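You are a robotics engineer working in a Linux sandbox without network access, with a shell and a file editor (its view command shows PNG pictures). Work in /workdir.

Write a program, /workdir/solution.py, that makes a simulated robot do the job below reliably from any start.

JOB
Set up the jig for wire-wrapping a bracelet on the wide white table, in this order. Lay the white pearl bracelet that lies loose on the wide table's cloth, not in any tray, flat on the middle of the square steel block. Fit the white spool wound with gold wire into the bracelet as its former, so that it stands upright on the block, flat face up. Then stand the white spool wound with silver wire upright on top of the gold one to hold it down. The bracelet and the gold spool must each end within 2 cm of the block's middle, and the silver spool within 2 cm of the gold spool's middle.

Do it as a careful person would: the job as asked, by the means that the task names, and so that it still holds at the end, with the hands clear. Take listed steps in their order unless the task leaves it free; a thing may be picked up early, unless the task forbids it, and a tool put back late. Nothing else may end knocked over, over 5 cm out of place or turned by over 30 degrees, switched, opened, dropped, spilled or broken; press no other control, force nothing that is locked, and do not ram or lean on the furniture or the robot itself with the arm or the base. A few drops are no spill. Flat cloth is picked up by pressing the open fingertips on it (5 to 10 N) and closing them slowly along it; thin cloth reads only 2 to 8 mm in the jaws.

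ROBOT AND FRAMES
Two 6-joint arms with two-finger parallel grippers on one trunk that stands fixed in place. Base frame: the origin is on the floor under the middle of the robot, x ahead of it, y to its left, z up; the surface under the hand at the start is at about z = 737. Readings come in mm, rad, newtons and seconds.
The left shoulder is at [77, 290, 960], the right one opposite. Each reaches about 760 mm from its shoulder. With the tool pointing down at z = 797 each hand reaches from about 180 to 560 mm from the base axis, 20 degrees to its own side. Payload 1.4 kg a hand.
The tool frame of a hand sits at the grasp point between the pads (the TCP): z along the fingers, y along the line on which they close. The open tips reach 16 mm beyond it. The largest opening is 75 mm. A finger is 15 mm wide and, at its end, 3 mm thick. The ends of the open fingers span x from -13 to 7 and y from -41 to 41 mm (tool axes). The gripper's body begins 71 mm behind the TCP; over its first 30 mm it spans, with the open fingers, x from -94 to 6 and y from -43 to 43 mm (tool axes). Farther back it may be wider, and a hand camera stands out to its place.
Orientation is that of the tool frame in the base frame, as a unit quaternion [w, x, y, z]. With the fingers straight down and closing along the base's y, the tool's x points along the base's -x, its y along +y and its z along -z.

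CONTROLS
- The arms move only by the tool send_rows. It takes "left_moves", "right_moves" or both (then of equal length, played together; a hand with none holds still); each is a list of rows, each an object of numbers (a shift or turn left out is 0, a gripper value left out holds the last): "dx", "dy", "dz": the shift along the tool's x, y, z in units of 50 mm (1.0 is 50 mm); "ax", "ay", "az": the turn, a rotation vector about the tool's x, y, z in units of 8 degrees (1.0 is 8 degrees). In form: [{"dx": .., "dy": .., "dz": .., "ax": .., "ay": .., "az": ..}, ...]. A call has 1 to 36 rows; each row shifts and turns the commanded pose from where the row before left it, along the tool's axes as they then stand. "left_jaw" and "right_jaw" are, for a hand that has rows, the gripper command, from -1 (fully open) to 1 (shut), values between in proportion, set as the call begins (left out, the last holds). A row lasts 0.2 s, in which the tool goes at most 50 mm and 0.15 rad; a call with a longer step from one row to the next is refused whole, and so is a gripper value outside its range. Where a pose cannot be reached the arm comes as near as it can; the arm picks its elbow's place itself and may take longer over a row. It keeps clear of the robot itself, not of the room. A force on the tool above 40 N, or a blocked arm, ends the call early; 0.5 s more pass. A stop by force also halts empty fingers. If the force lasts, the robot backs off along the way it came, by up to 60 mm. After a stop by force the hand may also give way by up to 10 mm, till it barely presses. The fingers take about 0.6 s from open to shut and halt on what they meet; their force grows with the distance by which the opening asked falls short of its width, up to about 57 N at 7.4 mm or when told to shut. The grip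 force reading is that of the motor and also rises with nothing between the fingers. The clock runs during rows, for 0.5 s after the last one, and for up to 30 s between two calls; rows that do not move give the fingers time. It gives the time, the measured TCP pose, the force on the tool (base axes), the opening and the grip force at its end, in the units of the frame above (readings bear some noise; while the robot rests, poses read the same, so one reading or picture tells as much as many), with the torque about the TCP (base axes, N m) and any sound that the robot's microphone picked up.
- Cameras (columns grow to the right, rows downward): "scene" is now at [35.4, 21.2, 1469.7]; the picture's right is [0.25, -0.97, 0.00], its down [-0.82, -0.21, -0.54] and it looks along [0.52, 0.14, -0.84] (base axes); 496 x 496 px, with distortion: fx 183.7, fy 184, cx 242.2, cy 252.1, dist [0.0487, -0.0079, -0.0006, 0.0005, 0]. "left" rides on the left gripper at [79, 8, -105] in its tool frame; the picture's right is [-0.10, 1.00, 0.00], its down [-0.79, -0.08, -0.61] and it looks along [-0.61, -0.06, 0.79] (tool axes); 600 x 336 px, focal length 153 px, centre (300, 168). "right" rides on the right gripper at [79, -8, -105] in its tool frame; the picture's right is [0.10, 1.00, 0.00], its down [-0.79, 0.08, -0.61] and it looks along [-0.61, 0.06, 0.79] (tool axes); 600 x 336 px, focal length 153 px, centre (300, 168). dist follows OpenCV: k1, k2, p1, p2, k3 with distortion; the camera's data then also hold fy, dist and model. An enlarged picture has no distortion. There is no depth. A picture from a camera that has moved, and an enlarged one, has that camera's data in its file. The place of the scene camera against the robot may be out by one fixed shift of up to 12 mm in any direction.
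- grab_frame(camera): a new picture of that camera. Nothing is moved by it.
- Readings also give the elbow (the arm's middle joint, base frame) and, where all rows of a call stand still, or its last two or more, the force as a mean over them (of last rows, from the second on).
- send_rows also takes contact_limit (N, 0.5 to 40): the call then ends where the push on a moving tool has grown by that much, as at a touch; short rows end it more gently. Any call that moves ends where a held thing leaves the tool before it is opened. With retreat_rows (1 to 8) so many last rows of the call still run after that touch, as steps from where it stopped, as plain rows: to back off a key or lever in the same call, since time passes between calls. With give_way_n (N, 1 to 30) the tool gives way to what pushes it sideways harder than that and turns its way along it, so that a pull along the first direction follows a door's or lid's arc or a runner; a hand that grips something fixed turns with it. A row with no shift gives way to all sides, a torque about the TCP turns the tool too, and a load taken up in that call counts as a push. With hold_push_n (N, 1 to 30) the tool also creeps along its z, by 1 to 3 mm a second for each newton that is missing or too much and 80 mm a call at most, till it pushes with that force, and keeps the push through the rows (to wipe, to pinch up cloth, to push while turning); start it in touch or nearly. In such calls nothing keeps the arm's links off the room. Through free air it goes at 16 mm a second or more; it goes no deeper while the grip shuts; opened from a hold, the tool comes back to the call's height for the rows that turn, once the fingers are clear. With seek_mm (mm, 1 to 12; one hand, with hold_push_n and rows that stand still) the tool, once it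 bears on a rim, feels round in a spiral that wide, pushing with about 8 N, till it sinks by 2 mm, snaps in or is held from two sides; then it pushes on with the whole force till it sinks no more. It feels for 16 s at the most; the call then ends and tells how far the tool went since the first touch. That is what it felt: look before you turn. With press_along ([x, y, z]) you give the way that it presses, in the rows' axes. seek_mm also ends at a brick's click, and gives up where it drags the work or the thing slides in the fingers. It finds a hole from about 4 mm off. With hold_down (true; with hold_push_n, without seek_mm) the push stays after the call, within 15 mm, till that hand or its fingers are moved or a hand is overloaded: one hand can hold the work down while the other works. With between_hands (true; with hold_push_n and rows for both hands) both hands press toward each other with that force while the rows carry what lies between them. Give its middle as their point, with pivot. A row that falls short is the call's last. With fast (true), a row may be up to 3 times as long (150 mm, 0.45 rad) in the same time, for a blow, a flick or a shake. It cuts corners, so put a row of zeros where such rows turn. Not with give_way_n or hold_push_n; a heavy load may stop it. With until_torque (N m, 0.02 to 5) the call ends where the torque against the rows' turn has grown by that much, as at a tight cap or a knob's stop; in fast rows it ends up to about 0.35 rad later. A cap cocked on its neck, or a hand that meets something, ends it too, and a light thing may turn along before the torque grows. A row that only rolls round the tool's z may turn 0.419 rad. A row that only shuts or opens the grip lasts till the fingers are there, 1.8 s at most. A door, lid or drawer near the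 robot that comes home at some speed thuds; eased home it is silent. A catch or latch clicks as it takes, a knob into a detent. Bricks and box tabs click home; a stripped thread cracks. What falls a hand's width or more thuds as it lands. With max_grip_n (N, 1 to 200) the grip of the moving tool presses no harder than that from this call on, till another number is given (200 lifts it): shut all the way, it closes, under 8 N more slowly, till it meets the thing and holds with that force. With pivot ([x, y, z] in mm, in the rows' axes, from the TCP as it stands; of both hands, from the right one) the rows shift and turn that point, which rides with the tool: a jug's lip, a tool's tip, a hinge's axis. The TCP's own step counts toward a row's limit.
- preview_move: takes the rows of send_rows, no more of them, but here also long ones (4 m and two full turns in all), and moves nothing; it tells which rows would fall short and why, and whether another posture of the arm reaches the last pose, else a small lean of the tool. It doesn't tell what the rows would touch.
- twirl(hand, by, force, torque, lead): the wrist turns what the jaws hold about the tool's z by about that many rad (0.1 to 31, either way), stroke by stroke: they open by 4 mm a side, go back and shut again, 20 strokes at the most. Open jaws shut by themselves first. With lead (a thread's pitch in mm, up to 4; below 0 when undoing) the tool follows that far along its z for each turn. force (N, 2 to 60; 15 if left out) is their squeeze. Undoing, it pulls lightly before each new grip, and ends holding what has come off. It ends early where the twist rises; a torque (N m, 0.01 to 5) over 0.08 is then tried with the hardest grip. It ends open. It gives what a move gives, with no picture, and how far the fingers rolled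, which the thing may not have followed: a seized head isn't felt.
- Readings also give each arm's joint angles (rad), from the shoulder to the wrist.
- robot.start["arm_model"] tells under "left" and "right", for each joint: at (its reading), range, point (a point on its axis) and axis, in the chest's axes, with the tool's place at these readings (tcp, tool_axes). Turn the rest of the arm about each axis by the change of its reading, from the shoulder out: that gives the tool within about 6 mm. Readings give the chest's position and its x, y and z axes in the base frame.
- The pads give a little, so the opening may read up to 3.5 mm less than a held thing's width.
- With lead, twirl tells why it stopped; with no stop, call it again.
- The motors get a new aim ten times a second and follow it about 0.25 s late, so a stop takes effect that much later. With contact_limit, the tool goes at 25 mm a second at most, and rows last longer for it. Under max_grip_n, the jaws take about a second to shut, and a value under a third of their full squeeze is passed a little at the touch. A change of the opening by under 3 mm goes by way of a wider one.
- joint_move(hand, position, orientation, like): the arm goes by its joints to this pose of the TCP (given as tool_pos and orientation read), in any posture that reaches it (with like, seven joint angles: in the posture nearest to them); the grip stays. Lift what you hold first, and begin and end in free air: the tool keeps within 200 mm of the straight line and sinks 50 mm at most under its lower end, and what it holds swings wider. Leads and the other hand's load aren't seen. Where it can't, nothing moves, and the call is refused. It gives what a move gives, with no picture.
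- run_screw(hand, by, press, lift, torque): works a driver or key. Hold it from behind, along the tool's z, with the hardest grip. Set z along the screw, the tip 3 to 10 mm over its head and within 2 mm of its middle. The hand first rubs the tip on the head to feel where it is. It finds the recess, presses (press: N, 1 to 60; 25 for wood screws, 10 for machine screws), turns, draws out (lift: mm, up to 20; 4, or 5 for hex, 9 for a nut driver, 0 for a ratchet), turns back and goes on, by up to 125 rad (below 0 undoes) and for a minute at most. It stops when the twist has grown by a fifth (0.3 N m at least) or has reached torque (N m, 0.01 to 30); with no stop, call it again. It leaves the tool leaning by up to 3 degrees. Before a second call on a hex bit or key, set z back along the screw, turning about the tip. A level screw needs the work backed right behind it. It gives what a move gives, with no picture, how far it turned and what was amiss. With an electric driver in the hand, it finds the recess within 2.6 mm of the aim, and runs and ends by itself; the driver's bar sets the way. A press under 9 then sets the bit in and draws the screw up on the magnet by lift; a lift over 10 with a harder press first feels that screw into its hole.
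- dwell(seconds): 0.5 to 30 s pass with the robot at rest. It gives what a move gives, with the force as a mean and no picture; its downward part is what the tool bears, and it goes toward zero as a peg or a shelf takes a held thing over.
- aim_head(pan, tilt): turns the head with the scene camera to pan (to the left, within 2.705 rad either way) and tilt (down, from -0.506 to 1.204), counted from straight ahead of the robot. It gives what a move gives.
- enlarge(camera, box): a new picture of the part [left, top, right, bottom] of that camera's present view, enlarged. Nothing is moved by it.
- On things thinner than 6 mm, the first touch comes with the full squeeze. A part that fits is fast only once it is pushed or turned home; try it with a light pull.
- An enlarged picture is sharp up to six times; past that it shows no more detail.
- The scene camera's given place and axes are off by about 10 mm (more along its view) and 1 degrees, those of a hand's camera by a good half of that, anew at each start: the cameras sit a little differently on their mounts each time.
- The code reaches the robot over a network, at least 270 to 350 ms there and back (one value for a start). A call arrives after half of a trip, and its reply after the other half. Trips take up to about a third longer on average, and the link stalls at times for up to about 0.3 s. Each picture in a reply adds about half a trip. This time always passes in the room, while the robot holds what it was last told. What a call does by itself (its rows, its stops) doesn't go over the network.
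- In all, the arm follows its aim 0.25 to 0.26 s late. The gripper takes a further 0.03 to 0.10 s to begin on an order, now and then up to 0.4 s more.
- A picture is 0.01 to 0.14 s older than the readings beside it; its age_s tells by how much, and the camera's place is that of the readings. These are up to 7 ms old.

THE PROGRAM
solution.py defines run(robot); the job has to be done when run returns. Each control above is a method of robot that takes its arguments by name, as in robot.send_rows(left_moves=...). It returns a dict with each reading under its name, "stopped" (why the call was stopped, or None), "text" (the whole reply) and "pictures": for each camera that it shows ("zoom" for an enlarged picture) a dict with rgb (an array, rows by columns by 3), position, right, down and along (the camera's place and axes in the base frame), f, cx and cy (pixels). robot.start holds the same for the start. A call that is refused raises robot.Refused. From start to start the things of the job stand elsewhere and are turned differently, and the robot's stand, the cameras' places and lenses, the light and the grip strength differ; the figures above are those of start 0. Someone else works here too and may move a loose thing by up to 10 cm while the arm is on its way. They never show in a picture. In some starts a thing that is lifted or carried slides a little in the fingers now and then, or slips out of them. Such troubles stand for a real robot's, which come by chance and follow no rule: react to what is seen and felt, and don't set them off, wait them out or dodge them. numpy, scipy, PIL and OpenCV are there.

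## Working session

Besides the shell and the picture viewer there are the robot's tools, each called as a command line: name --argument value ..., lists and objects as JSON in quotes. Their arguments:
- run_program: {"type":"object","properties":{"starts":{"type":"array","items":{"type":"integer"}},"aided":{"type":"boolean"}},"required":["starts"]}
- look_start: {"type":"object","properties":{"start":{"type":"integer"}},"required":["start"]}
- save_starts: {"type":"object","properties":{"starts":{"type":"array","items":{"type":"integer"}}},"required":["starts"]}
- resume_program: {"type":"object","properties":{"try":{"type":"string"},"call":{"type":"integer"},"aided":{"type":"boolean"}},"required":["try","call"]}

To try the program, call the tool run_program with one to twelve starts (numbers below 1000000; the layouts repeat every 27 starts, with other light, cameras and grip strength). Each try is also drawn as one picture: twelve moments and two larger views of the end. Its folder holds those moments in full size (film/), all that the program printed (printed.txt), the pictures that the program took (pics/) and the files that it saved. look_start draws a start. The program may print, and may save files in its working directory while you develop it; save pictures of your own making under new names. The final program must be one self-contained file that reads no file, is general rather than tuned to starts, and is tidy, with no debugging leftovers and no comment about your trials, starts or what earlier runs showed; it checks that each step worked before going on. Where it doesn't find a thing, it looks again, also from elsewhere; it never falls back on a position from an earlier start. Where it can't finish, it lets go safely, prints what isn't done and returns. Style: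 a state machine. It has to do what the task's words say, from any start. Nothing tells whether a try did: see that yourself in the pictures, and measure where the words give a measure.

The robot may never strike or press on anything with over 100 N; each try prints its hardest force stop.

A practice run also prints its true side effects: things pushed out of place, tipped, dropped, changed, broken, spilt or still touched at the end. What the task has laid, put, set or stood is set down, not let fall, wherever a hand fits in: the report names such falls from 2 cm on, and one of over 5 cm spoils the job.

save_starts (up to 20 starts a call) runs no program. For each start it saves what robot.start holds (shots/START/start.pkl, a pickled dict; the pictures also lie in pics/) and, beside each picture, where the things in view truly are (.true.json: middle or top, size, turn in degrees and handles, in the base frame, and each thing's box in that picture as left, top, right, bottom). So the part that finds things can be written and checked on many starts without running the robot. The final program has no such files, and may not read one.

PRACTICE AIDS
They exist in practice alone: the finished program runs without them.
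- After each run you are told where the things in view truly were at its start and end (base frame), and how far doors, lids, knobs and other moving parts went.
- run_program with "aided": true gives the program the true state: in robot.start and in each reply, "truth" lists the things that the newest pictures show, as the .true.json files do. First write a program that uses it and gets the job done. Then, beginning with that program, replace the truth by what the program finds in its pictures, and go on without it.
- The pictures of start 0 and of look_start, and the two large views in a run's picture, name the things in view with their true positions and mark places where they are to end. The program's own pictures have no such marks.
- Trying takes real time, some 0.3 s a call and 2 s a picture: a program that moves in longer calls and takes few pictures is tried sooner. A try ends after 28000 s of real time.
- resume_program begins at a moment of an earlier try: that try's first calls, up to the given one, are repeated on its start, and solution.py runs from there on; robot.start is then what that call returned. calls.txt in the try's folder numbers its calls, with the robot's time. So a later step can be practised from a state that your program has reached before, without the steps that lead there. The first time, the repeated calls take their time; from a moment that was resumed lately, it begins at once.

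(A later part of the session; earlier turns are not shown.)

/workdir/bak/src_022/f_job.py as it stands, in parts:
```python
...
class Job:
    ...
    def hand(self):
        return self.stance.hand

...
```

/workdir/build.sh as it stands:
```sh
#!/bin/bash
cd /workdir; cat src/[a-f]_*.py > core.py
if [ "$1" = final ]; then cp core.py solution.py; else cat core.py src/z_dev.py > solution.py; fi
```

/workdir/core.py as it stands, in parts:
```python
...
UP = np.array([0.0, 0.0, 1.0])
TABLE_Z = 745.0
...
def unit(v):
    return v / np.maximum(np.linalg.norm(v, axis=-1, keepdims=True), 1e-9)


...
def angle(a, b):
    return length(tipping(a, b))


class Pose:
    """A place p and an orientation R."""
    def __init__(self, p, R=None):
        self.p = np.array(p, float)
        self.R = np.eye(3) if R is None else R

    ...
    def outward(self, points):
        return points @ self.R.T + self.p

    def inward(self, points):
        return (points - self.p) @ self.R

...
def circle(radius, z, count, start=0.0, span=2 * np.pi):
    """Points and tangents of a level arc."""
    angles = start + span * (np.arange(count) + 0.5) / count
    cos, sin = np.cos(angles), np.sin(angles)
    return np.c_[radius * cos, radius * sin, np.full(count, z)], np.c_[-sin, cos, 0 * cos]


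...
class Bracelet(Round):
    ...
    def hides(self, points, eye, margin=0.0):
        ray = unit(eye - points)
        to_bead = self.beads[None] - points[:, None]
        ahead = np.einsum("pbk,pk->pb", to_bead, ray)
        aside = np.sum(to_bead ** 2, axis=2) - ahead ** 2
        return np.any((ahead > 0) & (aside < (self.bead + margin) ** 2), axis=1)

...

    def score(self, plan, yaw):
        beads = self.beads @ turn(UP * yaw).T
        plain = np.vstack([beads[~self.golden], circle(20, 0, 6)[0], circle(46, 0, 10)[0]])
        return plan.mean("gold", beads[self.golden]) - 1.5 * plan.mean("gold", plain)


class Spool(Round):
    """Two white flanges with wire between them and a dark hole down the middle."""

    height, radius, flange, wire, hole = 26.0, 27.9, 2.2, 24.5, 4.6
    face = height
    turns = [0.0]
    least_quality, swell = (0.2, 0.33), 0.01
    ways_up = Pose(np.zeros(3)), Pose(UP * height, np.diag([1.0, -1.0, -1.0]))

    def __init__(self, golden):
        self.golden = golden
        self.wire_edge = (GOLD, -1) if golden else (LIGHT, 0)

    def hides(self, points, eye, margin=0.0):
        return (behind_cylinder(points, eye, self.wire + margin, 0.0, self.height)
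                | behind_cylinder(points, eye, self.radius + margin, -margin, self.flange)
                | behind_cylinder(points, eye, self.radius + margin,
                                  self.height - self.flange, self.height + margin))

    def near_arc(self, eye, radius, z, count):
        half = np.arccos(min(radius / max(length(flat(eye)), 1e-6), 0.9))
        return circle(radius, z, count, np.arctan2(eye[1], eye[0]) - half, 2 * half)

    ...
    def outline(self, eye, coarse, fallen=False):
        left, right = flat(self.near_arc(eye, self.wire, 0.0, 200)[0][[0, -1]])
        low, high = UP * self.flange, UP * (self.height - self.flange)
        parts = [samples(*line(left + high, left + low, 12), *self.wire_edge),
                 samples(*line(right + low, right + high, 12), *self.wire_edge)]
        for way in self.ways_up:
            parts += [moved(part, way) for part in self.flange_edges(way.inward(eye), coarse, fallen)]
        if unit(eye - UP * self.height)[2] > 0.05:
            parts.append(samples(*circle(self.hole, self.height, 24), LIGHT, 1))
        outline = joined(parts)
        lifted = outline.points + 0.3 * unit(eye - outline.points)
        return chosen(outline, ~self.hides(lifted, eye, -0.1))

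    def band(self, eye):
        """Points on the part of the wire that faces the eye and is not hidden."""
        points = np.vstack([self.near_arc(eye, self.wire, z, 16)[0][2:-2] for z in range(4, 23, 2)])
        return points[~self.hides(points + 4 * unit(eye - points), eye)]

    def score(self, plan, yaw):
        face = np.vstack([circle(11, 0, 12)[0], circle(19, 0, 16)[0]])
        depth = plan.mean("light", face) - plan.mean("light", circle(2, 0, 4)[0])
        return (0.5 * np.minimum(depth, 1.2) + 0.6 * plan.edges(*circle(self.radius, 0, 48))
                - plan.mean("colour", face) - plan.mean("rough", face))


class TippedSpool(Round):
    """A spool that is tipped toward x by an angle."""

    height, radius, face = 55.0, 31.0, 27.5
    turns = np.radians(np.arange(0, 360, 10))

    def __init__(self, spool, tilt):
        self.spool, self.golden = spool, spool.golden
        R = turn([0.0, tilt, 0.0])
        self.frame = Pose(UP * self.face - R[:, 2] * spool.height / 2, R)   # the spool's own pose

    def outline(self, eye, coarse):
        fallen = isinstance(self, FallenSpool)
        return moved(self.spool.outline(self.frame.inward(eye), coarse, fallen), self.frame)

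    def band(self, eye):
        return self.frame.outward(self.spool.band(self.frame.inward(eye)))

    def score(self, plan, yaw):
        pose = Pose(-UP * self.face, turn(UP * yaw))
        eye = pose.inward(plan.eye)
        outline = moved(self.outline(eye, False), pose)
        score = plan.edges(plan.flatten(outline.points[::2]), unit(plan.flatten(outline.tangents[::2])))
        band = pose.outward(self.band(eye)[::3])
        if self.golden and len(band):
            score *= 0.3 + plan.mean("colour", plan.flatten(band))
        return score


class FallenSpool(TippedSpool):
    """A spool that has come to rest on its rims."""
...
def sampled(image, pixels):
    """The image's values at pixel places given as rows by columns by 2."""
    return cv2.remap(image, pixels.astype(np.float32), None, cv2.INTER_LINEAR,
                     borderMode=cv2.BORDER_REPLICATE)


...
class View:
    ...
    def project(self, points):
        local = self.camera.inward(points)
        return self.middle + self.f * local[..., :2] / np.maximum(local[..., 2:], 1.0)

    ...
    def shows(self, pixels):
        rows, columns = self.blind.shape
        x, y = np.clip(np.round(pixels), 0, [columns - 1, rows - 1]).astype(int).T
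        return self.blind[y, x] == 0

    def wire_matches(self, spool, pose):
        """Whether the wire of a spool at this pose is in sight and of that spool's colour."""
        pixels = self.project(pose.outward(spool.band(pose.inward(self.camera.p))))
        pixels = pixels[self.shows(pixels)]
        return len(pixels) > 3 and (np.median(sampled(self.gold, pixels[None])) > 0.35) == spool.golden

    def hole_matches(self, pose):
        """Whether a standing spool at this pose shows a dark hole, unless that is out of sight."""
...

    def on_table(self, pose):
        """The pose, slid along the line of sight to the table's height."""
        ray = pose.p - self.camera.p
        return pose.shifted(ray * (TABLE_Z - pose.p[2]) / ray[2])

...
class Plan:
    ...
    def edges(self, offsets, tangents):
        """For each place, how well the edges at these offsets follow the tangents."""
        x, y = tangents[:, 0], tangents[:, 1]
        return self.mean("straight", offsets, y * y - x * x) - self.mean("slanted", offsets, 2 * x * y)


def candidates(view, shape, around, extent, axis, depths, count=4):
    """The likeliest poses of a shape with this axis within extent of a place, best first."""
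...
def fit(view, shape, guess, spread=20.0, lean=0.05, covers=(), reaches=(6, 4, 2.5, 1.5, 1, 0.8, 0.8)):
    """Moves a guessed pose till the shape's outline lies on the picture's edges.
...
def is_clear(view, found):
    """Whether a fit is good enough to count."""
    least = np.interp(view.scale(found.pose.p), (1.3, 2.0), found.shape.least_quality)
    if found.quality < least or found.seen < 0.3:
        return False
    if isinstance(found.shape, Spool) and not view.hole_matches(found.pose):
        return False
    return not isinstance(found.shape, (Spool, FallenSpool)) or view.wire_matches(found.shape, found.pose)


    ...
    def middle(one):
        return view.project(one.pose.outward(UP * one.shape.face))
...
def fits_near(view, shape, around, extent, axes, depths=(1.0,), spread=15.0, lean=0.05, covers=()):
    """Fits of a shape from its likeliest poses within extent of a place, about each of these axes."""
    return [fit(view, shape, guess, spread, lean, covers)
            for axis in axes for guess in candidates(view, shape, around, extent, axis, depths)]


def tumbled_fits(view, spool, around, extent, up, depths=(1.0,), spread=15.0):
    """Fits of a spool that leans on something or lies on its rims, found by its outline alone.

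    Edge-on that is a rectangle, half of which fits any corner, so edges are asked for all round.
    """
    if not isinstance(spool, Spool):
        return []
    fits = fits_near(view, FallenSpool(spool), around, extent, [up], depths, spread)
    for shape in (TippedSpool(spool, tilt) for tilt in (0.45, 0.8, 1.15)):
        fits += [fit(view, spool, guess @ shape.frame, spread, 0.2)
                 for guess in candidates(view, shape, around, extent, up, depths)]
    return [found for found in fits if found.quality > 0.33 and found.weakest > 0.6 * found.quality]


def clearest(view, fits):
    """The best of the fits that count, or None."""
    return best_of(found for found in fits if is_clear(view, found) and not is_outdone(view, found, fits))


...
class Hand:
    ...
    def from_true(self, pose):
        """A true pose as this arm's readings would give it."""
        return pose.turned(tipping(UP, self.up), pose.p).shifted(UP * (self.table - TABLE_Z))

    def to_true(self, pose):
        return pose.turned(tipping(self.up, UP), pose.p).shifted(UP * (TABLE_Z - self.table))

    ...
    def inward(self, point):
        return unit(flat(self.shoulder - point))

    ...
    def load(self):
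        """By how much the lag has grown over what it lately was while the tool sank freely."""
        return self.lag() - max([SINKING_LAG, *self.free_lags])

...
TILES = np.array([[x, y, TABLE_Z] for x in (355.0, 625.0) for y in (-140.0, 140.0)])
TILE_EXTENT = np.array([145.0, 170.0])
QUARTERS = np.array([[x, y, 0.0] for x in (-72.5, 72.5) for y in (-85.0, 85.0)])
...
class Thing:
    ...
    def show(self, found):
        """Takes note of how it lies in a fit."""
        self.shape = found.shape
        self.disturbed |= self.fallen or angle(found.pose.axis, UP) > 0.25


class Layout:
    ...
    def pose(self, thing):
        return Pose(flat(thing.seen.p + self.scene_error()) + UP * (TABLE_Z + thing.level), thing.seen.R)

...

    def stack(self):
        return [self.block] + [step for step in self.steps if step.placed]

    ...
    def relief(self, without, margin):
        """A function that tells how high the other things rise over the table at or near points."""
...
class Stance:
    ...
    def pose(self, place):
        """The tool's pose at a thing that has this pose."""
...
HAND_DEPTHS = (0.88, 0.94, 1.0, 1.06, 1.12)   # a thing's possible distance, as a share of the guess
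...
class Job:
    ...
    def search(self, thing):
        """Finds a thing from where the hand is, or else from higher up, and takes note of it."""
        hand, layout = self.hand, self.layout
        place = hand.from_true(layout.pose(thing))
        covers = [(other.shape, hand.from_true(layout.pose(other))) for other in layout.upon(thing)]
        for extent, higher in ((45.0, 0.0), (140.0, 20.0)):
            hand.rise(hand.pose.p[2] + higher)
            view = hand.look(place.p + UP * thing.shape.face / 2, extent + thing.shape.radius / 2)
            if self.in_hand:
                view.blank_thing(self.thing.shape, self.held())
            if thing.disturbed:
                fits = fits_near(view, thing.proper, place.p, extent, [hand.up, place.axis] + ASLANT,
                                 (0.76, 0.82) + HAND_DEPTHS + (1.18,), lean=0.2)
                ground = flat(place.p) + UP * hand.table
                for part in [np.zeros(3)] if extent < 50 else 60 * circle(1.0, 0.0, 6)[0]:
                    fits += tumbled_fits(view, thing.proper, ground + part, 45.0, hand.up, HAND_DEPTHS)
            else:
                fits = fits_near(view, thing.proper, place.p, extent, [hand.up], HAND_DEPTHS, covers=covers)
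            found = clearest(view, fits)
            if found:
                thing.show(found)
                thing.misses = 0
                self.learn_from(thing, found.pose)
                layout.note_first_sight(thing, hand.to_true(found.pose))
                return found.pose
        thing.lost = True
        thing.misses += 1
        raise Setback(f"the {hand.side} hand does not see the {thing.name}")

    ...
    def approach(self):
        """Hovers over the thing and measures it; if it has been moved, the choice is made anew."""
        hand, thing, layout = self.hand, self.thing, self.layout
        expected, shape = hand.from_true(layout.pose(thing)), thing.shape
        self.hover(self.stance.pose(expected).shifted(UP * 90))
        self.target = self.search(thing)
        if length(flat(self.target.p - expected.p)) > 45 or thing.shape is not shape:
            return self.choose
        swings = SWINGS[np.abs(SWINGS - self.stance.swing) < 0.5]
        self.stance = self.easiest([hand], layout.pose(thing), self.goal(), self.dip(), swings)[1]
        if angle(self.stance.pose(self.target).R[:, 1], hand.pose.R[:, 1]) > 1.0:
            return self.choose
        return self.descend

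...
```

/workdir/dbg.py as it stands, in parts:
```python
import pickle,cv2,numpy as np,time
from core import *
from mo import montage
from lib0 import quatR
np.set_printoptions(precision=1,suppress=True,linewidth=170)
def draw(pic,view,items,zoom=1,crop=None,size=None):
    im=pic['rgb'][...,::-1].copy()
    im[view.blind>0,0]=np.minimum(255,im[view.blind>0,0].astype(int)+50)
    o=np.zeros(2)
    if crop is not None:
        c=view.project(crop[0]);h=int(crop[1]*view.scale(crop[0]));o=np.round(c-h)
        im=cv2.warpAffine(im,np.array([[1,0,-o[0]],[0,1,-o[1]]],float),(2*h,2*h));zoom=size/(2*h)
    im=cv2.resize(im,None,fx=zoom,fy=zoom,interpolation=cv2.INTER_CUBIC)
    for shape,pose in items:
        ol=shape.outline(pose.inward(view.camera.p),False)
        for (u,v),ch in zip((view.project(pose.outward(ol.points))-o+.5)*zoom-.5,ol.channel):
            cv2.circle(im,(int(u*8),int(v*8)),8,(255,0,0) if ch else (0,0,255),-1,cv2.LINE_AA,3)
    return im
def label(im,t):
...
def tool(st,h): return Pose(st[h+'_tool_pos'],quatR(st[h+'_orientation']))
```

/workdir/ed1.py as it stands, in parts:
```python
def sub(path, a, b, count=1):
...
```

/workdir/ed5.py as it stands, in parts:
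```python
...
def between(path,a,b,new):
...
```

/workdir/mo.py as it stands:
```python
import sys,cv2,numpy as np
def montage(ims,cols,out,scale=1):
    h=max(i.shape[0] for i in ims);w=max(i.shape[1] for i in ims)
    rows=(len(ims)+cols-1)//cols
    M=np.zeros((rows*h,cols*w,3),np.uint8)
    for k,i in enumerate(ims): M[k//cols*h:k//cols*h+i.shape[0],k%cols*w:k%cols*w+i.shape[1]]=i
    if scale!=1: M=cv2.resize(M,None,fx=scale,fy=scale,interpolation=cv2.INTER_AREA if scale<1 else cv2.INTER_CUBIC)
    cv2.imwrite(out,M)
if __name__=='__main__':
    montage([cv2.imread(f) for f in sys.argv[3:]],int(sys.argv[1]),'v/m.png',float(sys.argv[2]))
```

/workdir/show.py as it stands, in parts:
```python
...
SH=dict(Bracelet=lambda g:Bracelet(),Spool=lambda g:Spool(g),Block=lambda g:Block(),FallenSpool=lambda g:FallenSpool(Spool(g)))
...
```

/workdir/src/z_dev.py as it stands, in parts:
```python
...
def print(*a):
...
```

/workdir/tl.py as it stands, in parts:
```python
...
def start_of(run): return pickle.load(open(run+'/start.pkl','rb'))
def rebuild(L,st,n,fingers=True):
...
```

```bash
cd /workdir && cat tl.py show.py; ls
```

```text
from show import *
import glob,re,os
def start_of(run): return pickle.load(open(run+'/start.pkl','rb'))
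def rebuild(L,st,n,fingers=True):
    i=n-1; e=L[i]; side=e['args']['camera']
    v=View(pic_of(e)); told=v.camera
    if side=='scene': return v,None
    mount=tool(st,side).inverse()@camera_pose(st['pictures'][side]); T=told@mount.inverse()
    if 'cam' in e: v.camera=Pose(*e['cam'])
    op=[x['r'][side+'_grip_width'] for x in L[:i] if side+'_grip_width' in x['r']][-1]
    if fingers:
        for f in Fingers(op).both: v.blank(T.outward(f),1.5)
    return v,T
def bestfit(e,name,golden=None):
    fs=[f for f in e['fits'] if f[0]==name and (golden is None or f[1]==golden)]
    if not fs: return None
    f=max(fs,key=lambda f:f[4]); return Fit(None,Pose(f[2],f[3]),f[4],f[5],0)
# usage: show.py RUN cols scale n1 n2 ...   (call numbers of enlarge; 'all' for all)
import sys
from dbg import *
def load(run):
    L=pickle.load(open(run+'/log.pkl','rb'))
    return L
def pic_of(e):
    p=dict(list(e['r']['pictures'].values())[0]); p['rgb']=cv2.imdecode(p['rgb'],1); return p
SH=dict(Bracelet=lambda g:Bracelet(),Spool=lambda g:Spool(g),Block=lambda g:Block(),FallenSpool=lambda g:FallenSpool(Spool(g)))
def image(e,overlay=True,last=2):
    p=pic_of(e)
    if e['call']!='enlarge': return label(p['rgb'][...,::-1].copy(),str(e['n']))
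    v=View(p)
    if 'cam' in e: v.camera=Pose(*e['cam'])
    best={}
    for f in e['fits']:
        if f[0] in SH and ((f[0],f[1]) not in best or f[4]>=best[f[0],f[1]][4]): best[f[0],f[1]]=f
    items=[(SH[f[0]](f[1]),Pose(f[2],f[3])) for f in best.values()] if overlay else []
    return label(draw(p,v,items),f"{e['n']} "+' '.join(f'{f[0][:2]}{f[4]:.2f}' for f in best.values()))
if __name__=='__main__':
    import glob
    run=glob.glob('runs/'+sys.argv[1])[0]; L=load(run)
    ov=True; a=sys.argv[4:]
    if a[0]=='raw': ov=False;a=a[1:]
    ns=[e['n'] for e in L if e['call']=='enlarge'] if a[0]=='all' else [int(x) for x in a]
    montage([image(e,ov) for e in L if e['n'] in ns and e['r'].get('pictures')],int(sys.argv[2]),'v/m.png',float(sys.argv[3]))
F.sh
bak
build.sh
core.py
dbg.py
e1.py
ed1.py
ed2.py
ed3.py
ed4.py
ed5.py
fails.py
fing.py
fing2.py
ins.py
ins2.py
kin0.py
kin1.py
kin2.py
kin3.py
kin4.py
kin5.py
kin6.py
lags.py
lib0.py
mk_surv.py
mo.py
mont.py
pics
plot.py
pr_lib.py
pr_play.py
pr_press.py
pr_tw.py
probe1.py
probe2.py
probe3.py
probe4.py
res.py
ringcases.pkl
runs
shots
show.py
slips.py
sm.py
solution.py
src
start0
surveys.pkl
t1.py
t2.py
t3.py
t4.py
t5.py
t6.py
t_bend.py
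t_dims.py
t_drift.py
t_fp.py
t_h2.py
t_h3.py
t_hand.py
t_held.py
t_hole.py
t_home.py
t_lean.py
t_mount.py
t_osc.py
t_rel.py
t_ring.py
t_ring2.py
t_s22.py
t_scene.py
t_slip.py
t_stop.py
t_sv.py
t_sv2.py
t_tilt.py
t_wheel.py
t_wire.py
t_yaw2.py
tab.py
tl.py
tr.py
v
view1.py
view2.py
yaws.py
```

```bash
cd /workdir && cat dbg.py | head -60; grep -n "enlarge\|scene\|search" runs/028_start0/trace.txt | head -3; python - <<'E'
from tl import *
for s in (0,4,2):
    L=load(f'runs/028_start{s}')
    print(s,[(e['n'],e['args']['camera'][0]) for e in L if e['call']=='enlarge' and e['n']>140][:45])
E
```

```text
import pickle,cv2,numpy as np,time
from core import *
from mo import montage
from lib0 import quatR
np.set_printoptions(precision=1,suppress=True,linewidth=170)
def draw(pic,view,items,zoom=1,crop=None,size=None):
    im=pic['rgb'][...,::-1].copy()
    im[view.blind>0,0]=np.minimum(255,im[view.blind>0,0].astype(int)+50)
    o=np.zeros(2)
    if crop is not None:
        c=view.project(crop[0]);h=int(crop[1]*view.scale(crop[0]));o=np.round(c-h)
        im=cv2.warpAffine(im,np.array([[1,0,-o[0]],[0,1,-o[1]]],float),(2*h,2*h));zoom=size/(2*h)
    im=cv2.resize(im,None,fx=zoom,fy=zoom,interpolation=cv2.INTER_CUBIC)
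    for shape,pose in items:
        ol=shape.outline(pose.inward(view.camera.p),False)
        for (u,v),ch in zip((view.project(pose.outward(ol.points))-o+.5)*zoom-.5,ol.channel):
            cv2.circle(im,(int(u*8),int(v*8)),8,(255,0,0) if ch else (0,0,255),-1,cv2.LINE_AA,3)
    return im
def label(im,t):
    cv2.putText(im,t,(3,14),0,.45,(0,0,0),3);cv2.putText(im,t,(3,14),0,.45,(0,255,255),1);return im
def tool(st,h): return Pose(st[h+'_tool_pos'],quatR(st[h+'_orientation']))
7:  scene steel block [406.3 -73.1]  q 0.72 other 0.25
8:  scene bracelet [539.3 -45.1]  q 0.52 other 0.09
9:  scene gold spool [608.7  96.5]  q 0.45 other 0.33
0 [(146, 'l'), (148, 'l'), (152, 'r'), (153, 'r'), (158, 's'), (159, 's'), (160, 's'), (161, 's'), (163, 'r'), (165, 'r'), (171, 's'), (172, 's'), (173, 's'), (174, 's'), (176, 'r'), (179, 'r'), (181, 'r'), (187, 's'), (188, 's'), (189, 's'), (190, 's'), (192, 'r'), (199, 's'), (200, 's'), (201, 's'), (202, 's'), (208, 's'), (209, 's'), (210, 's'), (211, 's'), (217, 's'), (218, 's'), (219, 's'), (220, 's'), (227, 's'), (228, 's'), (229, 's'), (230, 's'), (236, 's'), (237, 's'), (238, 's'), (239, 's'), (245, 's'), (246, 's'), (247, 's')]
4 [(145, 'l'), (147, 'l'), (151, 'r'), (152, 'r'), (157, 's'), (158, 's'), (159, 's'), (160, 's'), (162, 'r'), (164, 'r'), (170, 'r'), (177, 'r'), (179, 'r'), (182, 'r'), (190, 'r'), (192, 'r'), (194, 'r'), (195, 'r'), (200, 's'), (201, 's'), (202, 's'), (203, 's'), (205, 'r'), (207, 'r'), (209, 'r'), (211, 'r'), (216, 's'), (217, 's'), (218, 's'), (219, 's'), (221, 'r'), (224, 'l'), (227, 'l'), (229, 'l'), (234, 's'), (235, 's'), (236, 's'), (237, 's'), (239, 'r'), (242, 'l'), (245, 'l'), (247, 'l'), (252, 's'), (253, 's'), (254, 's')]
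2 [(147, 'l'), (150, 'l'), (151, 'l'), (156, 's'), (157, 's'), (158, 's'), (159, 's'), (161, 'l'), (163, 'l'), (168, 'l'), (173, 'l'), (175, 'l'), (178, 'l'), (188, 'l'), (190, 'l'), (192, 'l'), (193, 'l'), (198, 's'), (199, 's'), (200, 's'), (201, 's'), (203, 'l'), (205, 'l'), (210, 'l'), (214, 'l'), (216, 'l'), (219, 'l'), (238, 's'), (239, 's'), (240, 's'), (241, 's'), (243, 'r'), (245, 'r'), (247, 'r'), (249, 'r'), (252, 'l'), (254, 'l'), (259, 's'), (260, 's'), (261, 's'), (262, 's'), (264, 'r'), (266, 'r'), (268, 'r'), (270, 'r')]
```

```bash
cd /workdir && python show.py 028_start0 3 0.8 146 148 158 159 160 192 && cp v/m.png v/m0.png && python show.py 028_start4 3 0.8 190 192 200 201 207 224
```

```text
(no output)
```

View /workdir/v/m0.png

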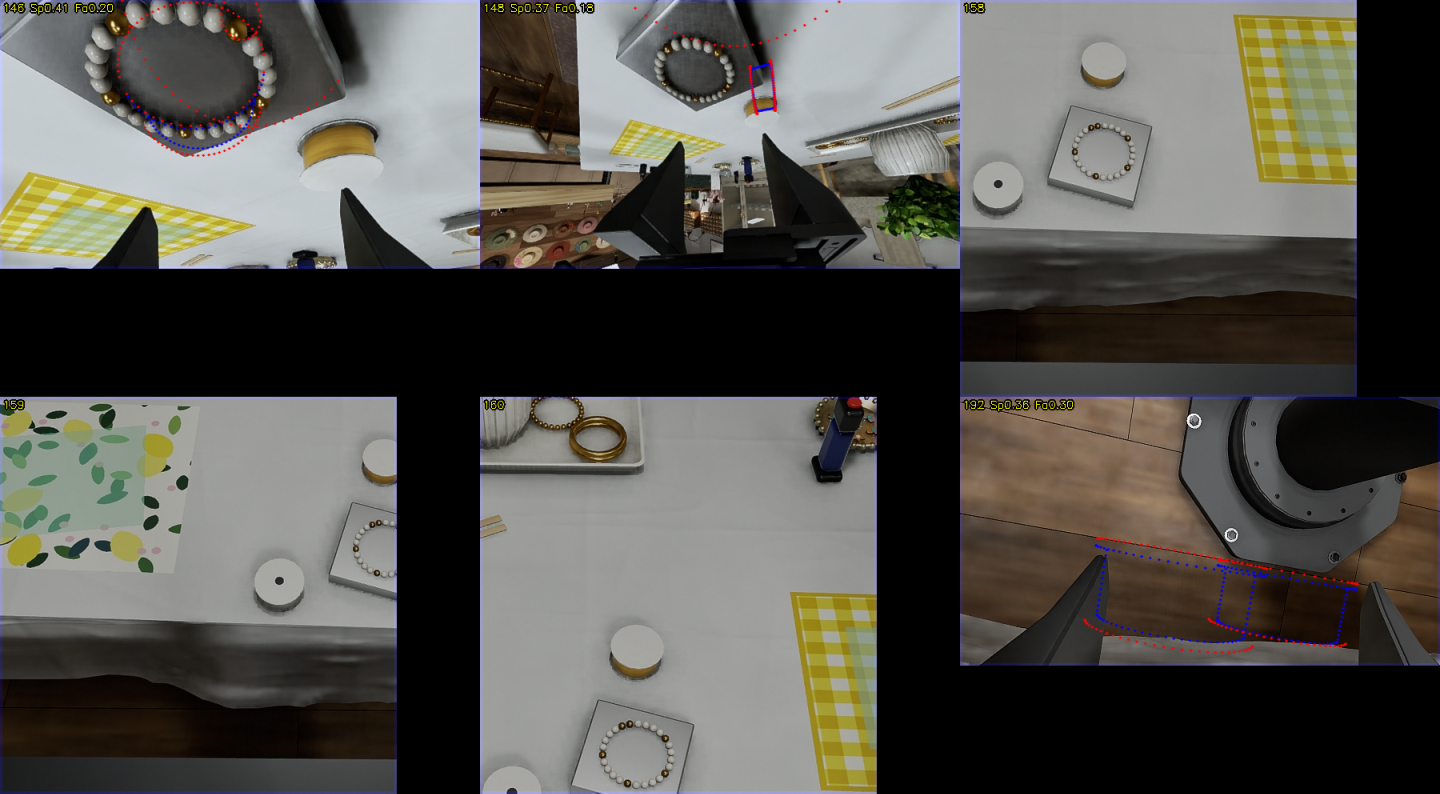

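View /workdir/v/m.png

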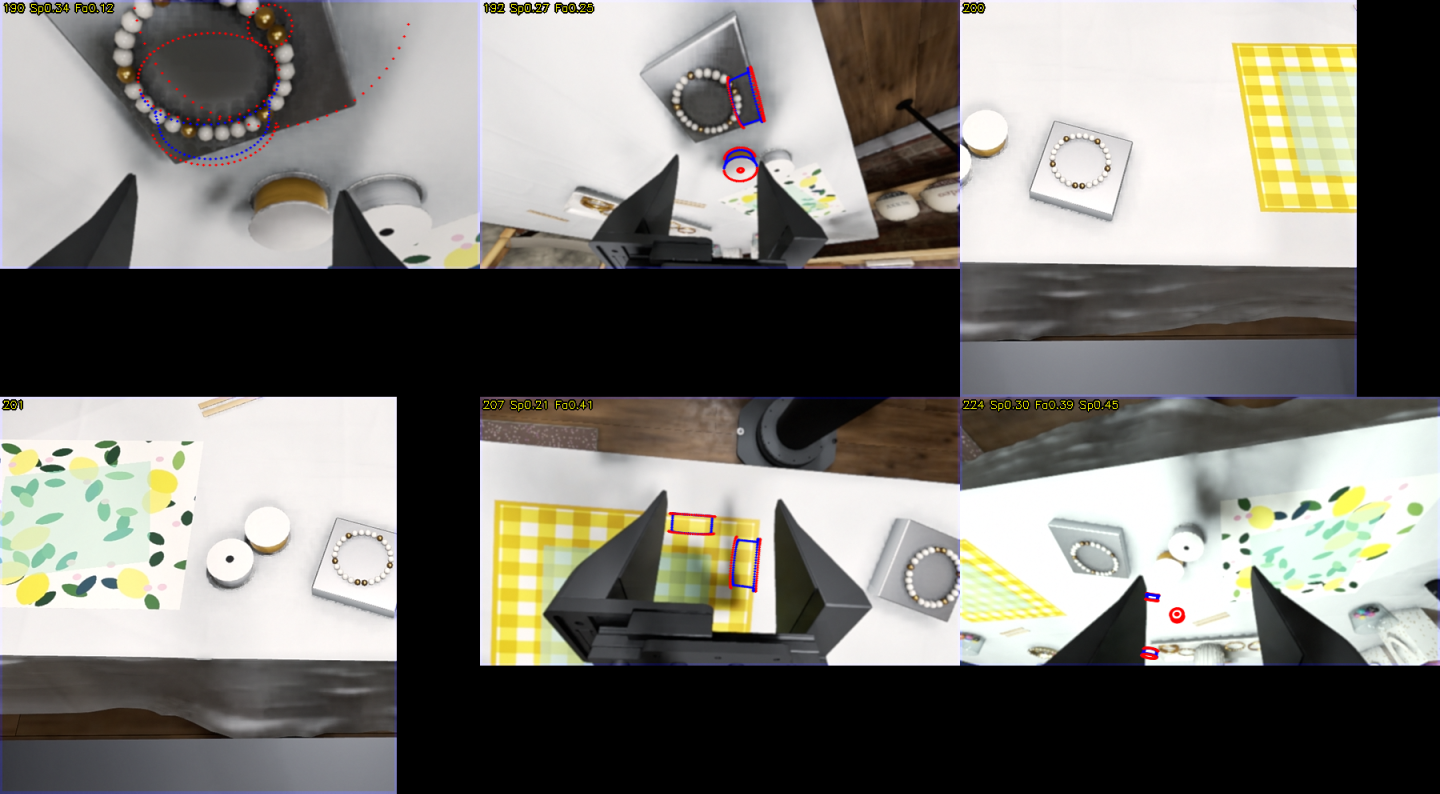

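```bash
cd /workdir && cat t_lean.py; echo ------; cat t_fp.py; echo -----; cat ed5.py; ls runs | sed 's/_start.*//' | uniq -c | tr '\n' ' '; nproc
```

```text
from tl import *
import core
run='runs/027_start39'; L=load(run); st=start_of(run); sp=Spool(True); ims=[]
for n,around,ext,deps in ((98,[530,25,747],45,HAND_DEPTHS),(100,[530,25,747],45,HAND_DEPTHS),(102,[530,25,747],45,HAND_DEPTHS),(103,[550,5,747],45,HAND_DEPTHS),(111,[552,55,745],85,(1.0,)),(122,[552,55,745],85,NEAR_DEPTHS)):
    v,T=rebuild(L,st,n); t=time.time()
    fs=tumbled_fits(v,sp,np.array(around,float),ext,UP,deps)
    fs.sort(key=lambda f:-f.quality); b=clearest(v,fs)
    print(n,round(time.time()-t,1),[(f'{f.quality:.2f}/{f.weakest:.2f}/{f.seen:.1f}',f.pose.outward(UP*13).round().tolist(),round(np.degrees(angle(f.pose.axis,UP)))) for f in fs[:3]],b and round(b.quality,2))
    if fs: ims.append(label(draw(pic_of(L[n-1]),v,[(fs[0].shape,fs[0].pose)],crop=(fs[0].pose.p+UP*10,60),size=300),str(n)))
montage(ims,6,'v/m.png',1.0)
------
from tl import *
# all scene surveys: best fallen fits for silver and gold, with their places
ims=[]
for run in sorted(glob.glob('runs/02[2345]_*')):
    L=load(run); st=start_of(run)
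    ns=[e['n'] for e in L if e['call']=='enlarge' and e['args']['camera']=='scene']
    groups=[ns[i:i+4] for i in range(0,len(ns),4)]
    sel=groups[:1]+groups[2:3]+groups[3:4]*('start16' in run or '023' in run)
    for g in sel:
        views=[rebuild(L,st,n)[0] for n in g]; out=[]
        for golden in (False,True):
            W=FallenSpool(Spool(golden))
            fs=[(f,k) for k,(v,tile) in enumerate(zip(views,TILES)) for q in QUARTERS for f in fits_near(v,W,tile+q,TILE_EXTENT/2,[UP],spread=(20,20,25),lean=0.01) if f.seen>.3 and v.wire_matches(W,f.pose)]
            fs.sort(key=lambda f:-f[0].quality)
            out.append(' '.join(f"{f.quality:.2f}/{f.weakest:.2f}@{f.pose.p[0]:.0f},{f.pose.p[1]:.0f}" for f,k in fs[:2]))
            if fs and fs[0][0].quality>0.3 and fs[0][0].weakest>fs[0][0].quality/2:
                f,k=fs[0]; ims.append(label(draw(pic_of(L[g[k]-1]),views[k],[(W,f.pose)],crop=(f.pose.p+UP*28,60),size=210),f'{run[5:8]}_{run.split("start")[1]} {g[0]} {f.quality:.2f}'))
        print(run[5:],g[0],' | '.join(out),flush=True)
montage(ims,6,'v/m.png',1.0)
-----
from ed1 import sub
B,C,D,E,F=['src/'+n for n in('b_shapes.py','c_vision.py','d_hand.py','e_plan.py','f_job.py')]
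def between(path,a,b,new):
    s=open(path).read(); i=s.index(a); j=s.index(b,i); assert s.count(a)==1,a
    open(path,'w').write(s[:i]+new+s[j:])
      1 003       1 004       1 005       6 006       1 007       2 008       3 009       2 010       1 011       2 012       2 013       3 014       4 015       1 016       1 017       1 018       1 019       1 020       2 021       8 022       1 023       1 024       9 025      12 026      12 027       6 028 2
```

```bash
cd /workdir && cat > e2.py <<'E'
from ed5 import *
sub(B,'''    """Two white flanges with wire between them and a dark hole down the middle."""''','''    """Two white flanges with wire between them. The top has a dark hole, unless it is overturned."""''')
sub(B,'''    def __init__(self, golden):
        self.golden = golden
''','''    def __init__(self, golden, overturned=False):
        self.golden, self.overturned = golden, overturned
''')
sub(B,'''        if unit(eye - UP * self.height)[2] > 0.05:
            parts''','''        if not self.overturned and unit(eye - UP * self.height)[2] > 0.05:
            parts''')
sub(B,'''    def score(self, plan, yaw):
        face = np.vstack([circle(11''','''    def flanges(self, eye):
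        """Points on the parts of the flanges that are in sight."""
        rims = [self.near_arc(eye, self.radius, z, 16)[0][2:-2] for z in (1.1, self.height - 1.1)]
        points = np.vstack(rims + [circle(18.0, z, 16)[0] for z in (0.0, self.height)])
        return points[~self.hides(points + unit(eye - points), eye, -0.1)]

    def score(self, plan, yaw):
        face = np.vstack([circle(11''')
sub(B,'''        return self.frame.outward(self.spool.band(self.frame.inward(eye)))
''','''        return self.frame.outward(self.spool.band(self.frame.inward(eye)))

    def flanges(self, eye):
        return self.frame.outward(self.spool.flanges(self.frame.inward(eye)))
''')
E
python e2.py && ./build.sh && cat > t_white.py <<'E'
from tl import *
# colour on the flanges for all logged good spool fits
import sys
for run in sorted(glob.glob('runs/02[348]_*'))+sorted(glob.glob('runs/027_*'))[:6]:
    L=load(run); st=start_of(run); seen={}
    for e in L:
        if e['call']!='enlarge' or not e['fits']: continue
        fs=[f for f in e['fits'] if f[0] in('Spool','FallenSpool') and f[4]>0.33 and f[5]>0.3]
        if not fs: continue
        v,T=rebuild(L,st,e['n'])
        for f in fs:
            sh=SH[f[0]](f[1]); pose=Pose(f[2],f[3])
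            if not v.wire_matches(sh,pose): continue
            px=v.project(pose.outward(sh.flanges(pose.inward(v.camera.p)))); px=px[v.shows(px)]
            if len(px)<4: continue
            g=sampled(v.gold,px[None]); c=sampled(v.colour,px[None]); l=sampled(v.light,px[None])
            lean=np.degrees(angle(pose.axis,UP))
            kind='F' if f[0][0]=='F' else 'U' if lean<15 else 'L'
            key=(e['args']['camera'][0]=='s',kind,f[1],round(f[2][0]/40),round(f[2][1]/40))
            seen.setdefault(key,[]).append((f[4],np.median(g),np.quantile(g,.75),np.median(c),np.median(l)-np.quantile(v.light,.9),e['n'],*f[2]))
    up=[x for k,a in seen.items() if k[1]=='U' for x in a]
    print(run,'upright',len(up),'max gold med/q75/col',np.max(up,axis=0)[1:4].round(2).tolist(),'min light',round(np.min(up,axis=0)[4],2))
    for k,a in seen.items():
        if k[1]!='U':
            a=np.array(a); b=a[a[:,0].argmax()]
            print('   ','scene' if k[0] else 'hand ',k[1],'G' if k[2] else 'S',len(a),'q %.2f g %.2f %.2f c %.2f l %.2f n%d  %.0f %.0f %.0f'%tuple(b),'| max g %.2f'%a[:,1].max())
E
timeout 560 python t_white.py
```

```text
runs/023_start3 upright 95 max gold med/q75/col [0.08, 0.14, 0.0] min light -0.89
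    scene F S 2 q 0.43 g 0.00 0.00 c 0.00 l -0.22 n10  566 -26 745 | max g 0.00
    scene F G 1 q 0.42 g 0.03 0.04 c 0.00 l -0.13 n96  405 129 745 | max g 0.03
    hand  F G 15 q 0.53 g 0.03 0.04 c 0.00 l -0.12 n116  400 124 786 | max g 0.07
runs/024_start3 upright 83 max gold med/q75/col [0.09, 0.16, 0.0] min light -0.89
    scene F S 4 q 0.43 g 0.00 0.00 c 0.00 l -0.23 n10  566 -26 745 | max g 0.00
    scene F G 1 q 0.41 g 0.02 0.04 c 0.00 l -0.14 n91  400 133 745 | max g 0.02
    hand  F G 15 q 0.53 g 0.03 0.04 c 0.00 l -0.11 n105  398 124 749 | max g 0.08
runs/028_start0 upright 33 max gold med/q75/col [0.31, 0.95, 0.25] min light -0.59
    hand  F G 1 q 0.38 g 0.48 0.61 c 0.39 l -0.99 n163  244 -227 752 | max g 0.48
    hand  F G 1 q 0.35 g 0.58 0.78 c 0.53 l -1.51 n165  243 -219 764 | max g 0.58
    hand  F G 1 q 0.34 g 0.44 0.49 c 0.45 l -0.60 n181  215 -260 748 | max g 0.44
    hand  F G 1 q 0.34 g 0.47 0.52 c 0.47 l -0.78 n181  211 -355 730 | max g 0.47
    hand  L G 1 q 0.36 g 0.32 0.36 c 0.24 l -0.29 n192  256 -278 804 | max g 0.32
runs/028_start2 upright 82 max gold med/q75/col [0.1, 0.29, 0.0] min light -0.66
    hand  L G 17 q 0.45 g 0.08 0.09 c 0.00 l -0.44 n190  490 176 768 | max g 0.09
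    hand  L G 10 q 0.51 g 0.04 0.05 c 0.00 l -0.20 n219  476 185 811 | max g 0.05
    hand  F G 31 q 0.62 g 0.21 0.32 c 0.12 l -0.06 n467  337 -204 706 | max g 0.85
    hand  L G 1 q 0.35 g 0.21 0.27 c 0.13 l -0.06 n245  348 -211 737 | max g 0.21
    hand  F G 16 q 0.52 g 0.20 0.23 c 0.11 l -0.04 n245  338 -242 711 | max g 0.21
    hand  F G 26 q 0.54 g 0.19 0.25 c 0.10 l -0.18 n414  339 -281 710 | max g 0.22
    hand  F G 28 q 0.40 g 1.00 1.00 c 1.00 l -0.25 n467  342 -223 749 | max g 1.00
    hand  L G 1 q 0.34 g 1.00 1.00 c 1.00 l -0.32 n254  321 -325 781 | max g 1.00
    hand  L G 3 q 0.35 g 0.48 1.00 c 0.54 l -0.20 n386  333 -239 754 | max g 0.49
    hand  L G 2 q 0.35 g 0.19 0.95 c 0.10 l -0.26 n270  336 -383 747 | max g 0.19
    hand  F G 9 q 0.38 g 0.78 1.00 c 0.85 l -0.15 n328  346 -195 771 | max g 0.78
    hand  F G 3 q 0.36 g 0.49 1.00 c 0.66 l -0.31 n467  391 -203 671 | max g 0.51
    hand  L G 2 q 0.36 g 0.32 0.65 c 0.24 l -0.36 n349  331 -374 728 | max g 0.32
    hand  L G 2 q 0.37 g 0.40 0.87 c 0.38 l -0.12 n365  462 -186 754 | max g 0.42
    hand  F G 2 q 0.46 g 0.20 1.00 c 0.11 l -0.31 n382  343 -373 706 | max g 1.00
    hand  F G 9 q 0.51 g 0.15 0.23 c 0.07 l -0.03 n398  333 -397 713 | max g 0.18
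    hand  F G 8 q 0.53 g 0.17 0.21 c 0.08 l -0.09 n398  331 -359 712 | max g 0.21
    hand  F G 3 q 0.51 g 0.15 0.20 c 0.06 l -0.09 n398  330 -323 713 | max g 0.18
    hand  L G 1 q 0.33 g 0.40 0.51 c 0.51 l -0.67 n414  408 -290 761 | max g 0.40
    hand  L G 1 q 0.37 g 0.43 0.51 c 0.50 l -0.19 n434  338 -267 753 | max g 0.43
    hand  L G 1 q 0.33 g 0.28 0.32 c 0.21 l -0.06 n451  386 -155 608 | max g 0.28
runs/028_start22 upright 18 max gold med/q75/col [0.08, 0.09, 0.0] min light -0.52
    hand  L G 77 q 0.62 g 0.04 0.06 c 0.00 l -0.23 n168  404 -66 754 | max g 0.08
    hand  F G 71 q 0.52 g 0.05 0.07 c 0.00 l -0.19 n261  381 -90 738 | max g 0.05
    hand  L G 3 q 0.34 g 0.04 0.06 c 0.00 l -0.25 n195  380 -103 761 | max g 0.04
    hand  F G 45 q 0.47 g 0.10 0.12 c 0.00 l -0.74 n305  373 -108 750 | max g 0.11
    hand  L G 1 q 0.38 g 0.00 0.05 c 0.00 l -0.24 n240  421 -25 775 | max g 0.00
runs/028_start39 upright 111 max gold med/q75/col [0.12, 0.14, 0.0] min light -0.61
    hand  L G 48 q 0.62 g 0.07 0.10 c 0.00 l -0.19 n196  541 26 762 | max g 0.25
    hand  L G 11 q 0.65 g 0.06 0.11 c 0.00 l -0.19 n198  538 28 762 | max g 0.12
    scene F G 2 q 0.53 g 0.09 0.11 c 0.00 l -0.17 n235  520 -26 734 | max g 0.09
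    hand  F G 140 q 0.55 g 0.11 0.12 c 0.00 l -0.48 n237  529 -56 749 | max g 0.11
runs/028_start4 upright 40 max gold med/q75/col [0.02, 0.04, 0.0] min light -0.47
    hand  L G 64 q 0.56 g 0.02 0.03 c 0.00 l -0.25 n179  363 -107 756 | max g 0.06
    hand  F G 1 q 0.41 g 0.24 0.81 c 0.16 l -0.10 n207  341 -343 702 | max g 0.24
    hand  F G 1 q 0.36 g 0.24 1.00 c 0.16 l -0.11 n207  340 -337 706 | max g 0.24
    hand  F G 7 q 0.39 g 0.04 0.05 c 0.00 l -0.97 n260  229 6 763 | max g 0.06
runs/028_start6 upright 34 max gold med/q75/col [0.15, 0.18, 0.02] min light -0.63
    hand  L G 18 q 0.54 g 0.05 0.14 c 0.00 l -0.25 n193  501 -51 754 | max g 0.06
    hand  L G 1 q 0.34 g 0.06 0.16 c 0.00 l -0.24 n193  507 -62 751 | max g 0.06
    hand  L G 43 q 0.63 g 0.04 0.07 c 0.00 l -0.21 n228  499 -55 743 | max g 0.04
    hand  L G 103 q 0.67 g 0.04 0.05 c 0.00 l -0.10 n249  484 -68 742 | max g 0.06
    hand  L G 115 q 0.62 g 0.07 0.08 c 0.00 l -0.14 n275  547 -111 747 | max g 0.36
    hand  F G 97 q 0.62 g 0.03 0.03 c 0.00 l -0.04 n330  560 -139 747 | max g 0.11
    hand  F G 17 q 0.54 g 0.04 0.06 c 0.00 l -0.16 n342  559 -140 745 | max g 0.38
runs/027_start39 upright 21 max gold med/q75/col [0.12, 0.15, 0.0] min light -0.61
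runs/027_start41 upright 105 max gold med/q75/col [0.06, 0.14, 0.0] min light -0.55
runs/027_start42 upright 124 max gold med/q75/col [0.14, 0.38, 0.0] min light -1.02
runs/027_start43 upright 168 max gold med/q75/col [0.18, 0.23, 0.05] min light -0.77
    hand  L S 2 q 0.37 g 0.12 0.18 c 0.00 l -0.41 n178  510 159 755 | max g 0.12
runs/027_start44 upright 175 max gold med/q75/col [0.07, 0.09, 0.0] min light -0.68
runs/027_start45 upright 153 max gold med/q75/col [0.15, 0.22, 0.0] min light -0.88
    hand  L S 1 q 0.33 g 0.04 0.05 c 0.00 l -0.63 n167  485 100 745 | max g 0.04
```

```bash
cd /workdir && cat > e3.py <<'E'
from ed5 import *
sub(B,'''    """Two white flanges with wire between them. The top has a dark hole, unless it is overturned."""''','''    """Two white flanges with wire between them. Only one of them has a dark hole in its middle."""''')
sub(B,'''    def __init__(self, golden, overturned=False):
        self.golden, self.overturned = golden, overturned
''','''    def __init__(self, golden, hole_up=True):
        self.golden, self.hole_up = golden, hole_up
''')
sub(B,'if not self.overturned and unit','if self.hole_up and unit')
sub(B,'''        return (0.5 * np.minimum(depth, 1.2) + 0.6 * plan.edges(*circle(self.radius, 0, 48))
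''','''        return (0.5 * self.hole_up * np.minimum(depth, 1.2) + 0.6 * plan.edges(*circle(self.radius, 0, 48))
''')
sub(B,'''    height, radius, face = 55.0, 31.0, 27.5
    turns = np.radians(np.arange(0, 360, 10))

    def __init__(self, spool, tilt):
        self.spool, self.golden = spool, spool.golden
''','''    height, radius, face = 55.0, 31.0, 27.5

    def __init__(self, spool, tilt):
        self.spool, self.golden = spool, spool.golden
        self.turns = np.radians(np.arange(0, 360 if tilt else 1, 10))
''')
between(C,'    def wire_matches','    def on_table','''    def goldenness(self, points):
        """How golden these points look, from 0 to 1; not a number if they are out of sight."""
        pixels = self.project(points)
        pixels = pixels[self.shows(pixels)]
        return np.median(sampled(self.gold, pixels[None])) if len(pixels) > 3 else np.nan

    def wire_matches(self, spool, pose):
        """Whether the wire of a spool at this pose is in sight and of that spool's colour."""
        gold = self.goldenness(pose.outward(spool.band(pose.inward(self.camera.p))))
        return gold > 0.35 if spool.golden else gold <= 0.35

    def flanges_match(self, spool, pose):
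        return self.goldenness(pose.outward(spool.flanges(pose.inward(self.camera.p)))) < 0.2

    def has_hole(self, pose):
        """Whether the top of a spool at this pose has a dark hole, or None if it is out of sight."""
        points = pose.outward(np.vstack([circle(radius, Spool.height, 6)[0] for radius in (1.5, 11.0)]))
        pixels = self.project(points)
        if unit(self.camera.p - points[0]) @ pose.axis < 0.4 or not self.shows(pixels).all():
            return None
        hole, face = np.median(sampled(self.light, pixels.reshape(2, 6, 2)), axis=1)
        return bool(hole < face - 0.2)

''')
sub(C,'''    if isinstance(found.shape, Spool) and not view.hole_matches(found.pose):''','''    if isinstance(found.shape, Spool) and found.shape.hole_up and view.has_hole(found.pose) is False:''')
between(C,'def tumbled_fits','def clearest','''def tumbled_fits(view, spool, around, extent, up, depths=(1.0,), spread=15.0):
    """Fits of a spool that may lie on its rims, lean or stand on its other face, by its outline alone.

    Edge-on that is a rectangle, half of which fits any corner, so edges are asked for all round.
    """
    if not isinstance(spool, Spool):
        return []
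    fits = fits_near(view, FallenSpool(spool), around, extent, [up], depths, spread)
    blank = Spool(spool.golden, hole_up=False)
    for shape in (TippedSpool(blank, tilt) for tilt in (0.0, 0.45, 0.8, 1.15)):
        for guess in candidates(view, shape, around, extent, up, depths):
            found = fit(view, blank, guess @ shape.frame, spread, 0.2)
            fits.append(fit(view, spool, found.pose, spread, 0.2) if view.has_hole(found.pose) else found)
    return [found for found in fits if found.quality > 0.33 and found.weakest > 0.6 * found.quality
            and view.flanges_match(found.shape, found.pose)]


''')
sub(E,'''        self.disturbed |= self.fallen or angle(found.pose.axis, UP) > 0.25''','''        self.disturbed |= found.shape is not self.proper or angle(found.pose.axis, UP) > 0.25''')
sub(E,'''    def stack(self):
        return [self.block]''','''    def can_rest(self, thing, shape, pose):
        """Whether a thing at this pose is at about the height of the table or of the things near it."""
        lowest = pose.p[2] - TABLE_Z - shape.radius * np.sin(angle(pose.axis, UP))
        return -24 < lowest < self.relief(thing, shape.radius)(pose.p[None])[0] + 24

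    def stack(self):
        return [self.block]''')
sub(F,'''                    fits += tumbled_fits(view, thing.proper, ground + part, 45.0, hand.up, HAND_DEPTHS)
''','''                    fits += tumbled_fits(view, thing.proper, ground + part, 45.0, hand.up, HAND_DEPTHS)
                fits = [one for one in fits if layout.can_rest(thing, one.shape, hand.to_true(one.pose))]
''')
sub(F,'''        expected, shape = hand.from_true(layout.pose(thing)), thing.shape
''','''        expected, fallen = hand.from_true(layout.pose(thing)), thing.fallen
''')
sub(F,'or thing.shape is not shape:','or thing.fallen != fallen:')
E
python e3.py && ./build.sh && cat > t_flip.py <<'E'
from tl import *
import core
sp=Spool(True); ims=[]
def rep(tag,v,fs,e):
    fs=sorted(fs,key=lambda f:-f.quality); b=clearest(v,fs)
    print(tag,[(type(f.shape).__name__[0]+str(int(getattr(f.shape,'hole_up',2))),f'{f.quality:.2f}/{f.weakest:.2f}',f.pose.p.round().tolist(),round(np.degrees(angle(f.pose.axis,UP)))) for f in fs[:3]],b and round(b.quality,2),flush=True)
for run,n0 in (('028_start0',158),('028_start4',200),('028_start2',238),('028_start39',None),('028_start22',None),('028_start6',None)):
    run='runs/'+run; L=load(run); st=start_of(run)
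    ns=[e['n'] for e in L if e['call']=='enlarge' and e['args']['camera']=='scene']
    n0=n0 or ns[-4]
    for k,tile in enumerate(TILES):
        v,_=rebuild(L,st,n0+k); t=time.time()
        for g in (True,False):
            fs=[f for part in QUARTERS for f in tumbled_fits(v,Spool(g),tile+part,TILE_EXTENT/2,UP,spread=(20,20,25))]
            fs=[f for f in fs if is_clear(v,f)]
            if fs: rep(f'{run[5:]} {n0+k} {"G" if g else "S"} {time.time()-t:.1f}s',v,fs,L[n0+k-1])
E
timeout 570 python t_flip.py
```

```text
028_start0 159 S 4.2s [('S1', '0.40/0.33', [346.0, 42.0, 773.0], 6), ('S0', '0.36/0.31', [286.0, 4.0, 766.0], 69), ('S0', '0.35/0.32', [299.0, 71.0, 737.0], 69)] 0.4
028_start0 160 G 1.9s [('S0', '0.45/0.42', [534.0, -83.0, 743.0], 1), ('S0', '0.45/0.42', [533.0, -83.0, 743.0], 1)] 0.45
028_start0 160 S 3.8s [('S0', '0.33/0.28', [515.0, -76.0, 790.0], 45)] 0.33
028_start4 200 S 4.1s [('S0', '0.36/0.32', [395.0, -49.0, 777.0], 44)] 0.36
028_start4 201 G 2.1s [('S0', '0.38/0.33', [450.0, 65.0, 719.0], 1)] 0.38
028_start4 201 S 4.1s [('S1', '0.47/0.35', [402.0, 105.0, 724.0], 3), ('S1', '0.39/0.32', [382.0, 101.0, 758.0], 8)] 0.47
028_start2 238 G 2.1s [('S0', '0.44/0.34', [320.0, 12.0, 723.0], 1)] 0.44
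028_start2 238 S 4.2s [('S0', '0.38/0.28', [303.0, 13.0, 756.0], 7)] 0.38
028_start2 239 G 2.2s [('S0', '0.44/0.34', [320.0, 13.0, 723.0], 2)] 0.44
028_start2 239 S 4.3s [('S1', '0.44/0.36', [299.0, 102.0, 751.0], 8), ('S0', '0.37/0.28', [304.0, 13.0, 755.0], 7), ('S0', '0.36/0.28', [420.0, 101.0, 775.0], 15)] 0.44
028_start39 233 S 4.0s [('S1', '0.50/0.41', [463.0, 176.0, 730.0], 1)] 0.5
028_start39 234 G 2.0s [('F2', '0.53/0.46', [520.0, -26.0, 734.0], 0)] 0.53
028_start39 235 G 2.0s [('F2', '0.53/0.45', [522.0, -26.0, 730.0], 1)] 0.53
028_start22 203 G 2.2s [('F2', '0.44/0.36', [385.0, -87.0, 705.0], 0)] 0.44
028_start22 203 S 4.5s [('S0', '0.36/0.34', [428.0, -2.0, 760.0], 47)] 0.36
028_start22 204 S 4.4s [('S1', '0.37/0.32', [359.0, 121.0, 726.0], 8), ('S1', '0.36/0.32', [360.0, 121.0, 726.0], 7), ('S0', '0.36/0.31', [425.0, -2.0, 764.0], 47)] 0.37
028_start22 205 G 2.0s [('S0', '0.42/0.27', [756.0, 11.0, 762.0], 0)] 0.42
028_start22 205 S 4.0s [('F2', '0.40/0.34', [771.0, -281.0, 744.0], 0)] 0.4
028_start6 314 S 4.2s [('S1', '0.47/0.39', [447.0, 152.0, 736.0], 1), ('S1', '0.34/0.28', [428.0, 146.0, 762.0], 8)] 0.47
028_start6 315 G 2.1s [('F2', '0.57/0.48', [565.0, -141.0, 743.0], 0), ('S0', '0.45/0.40', [571.0, -131.0, 761.0], 88)] 0.57
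```

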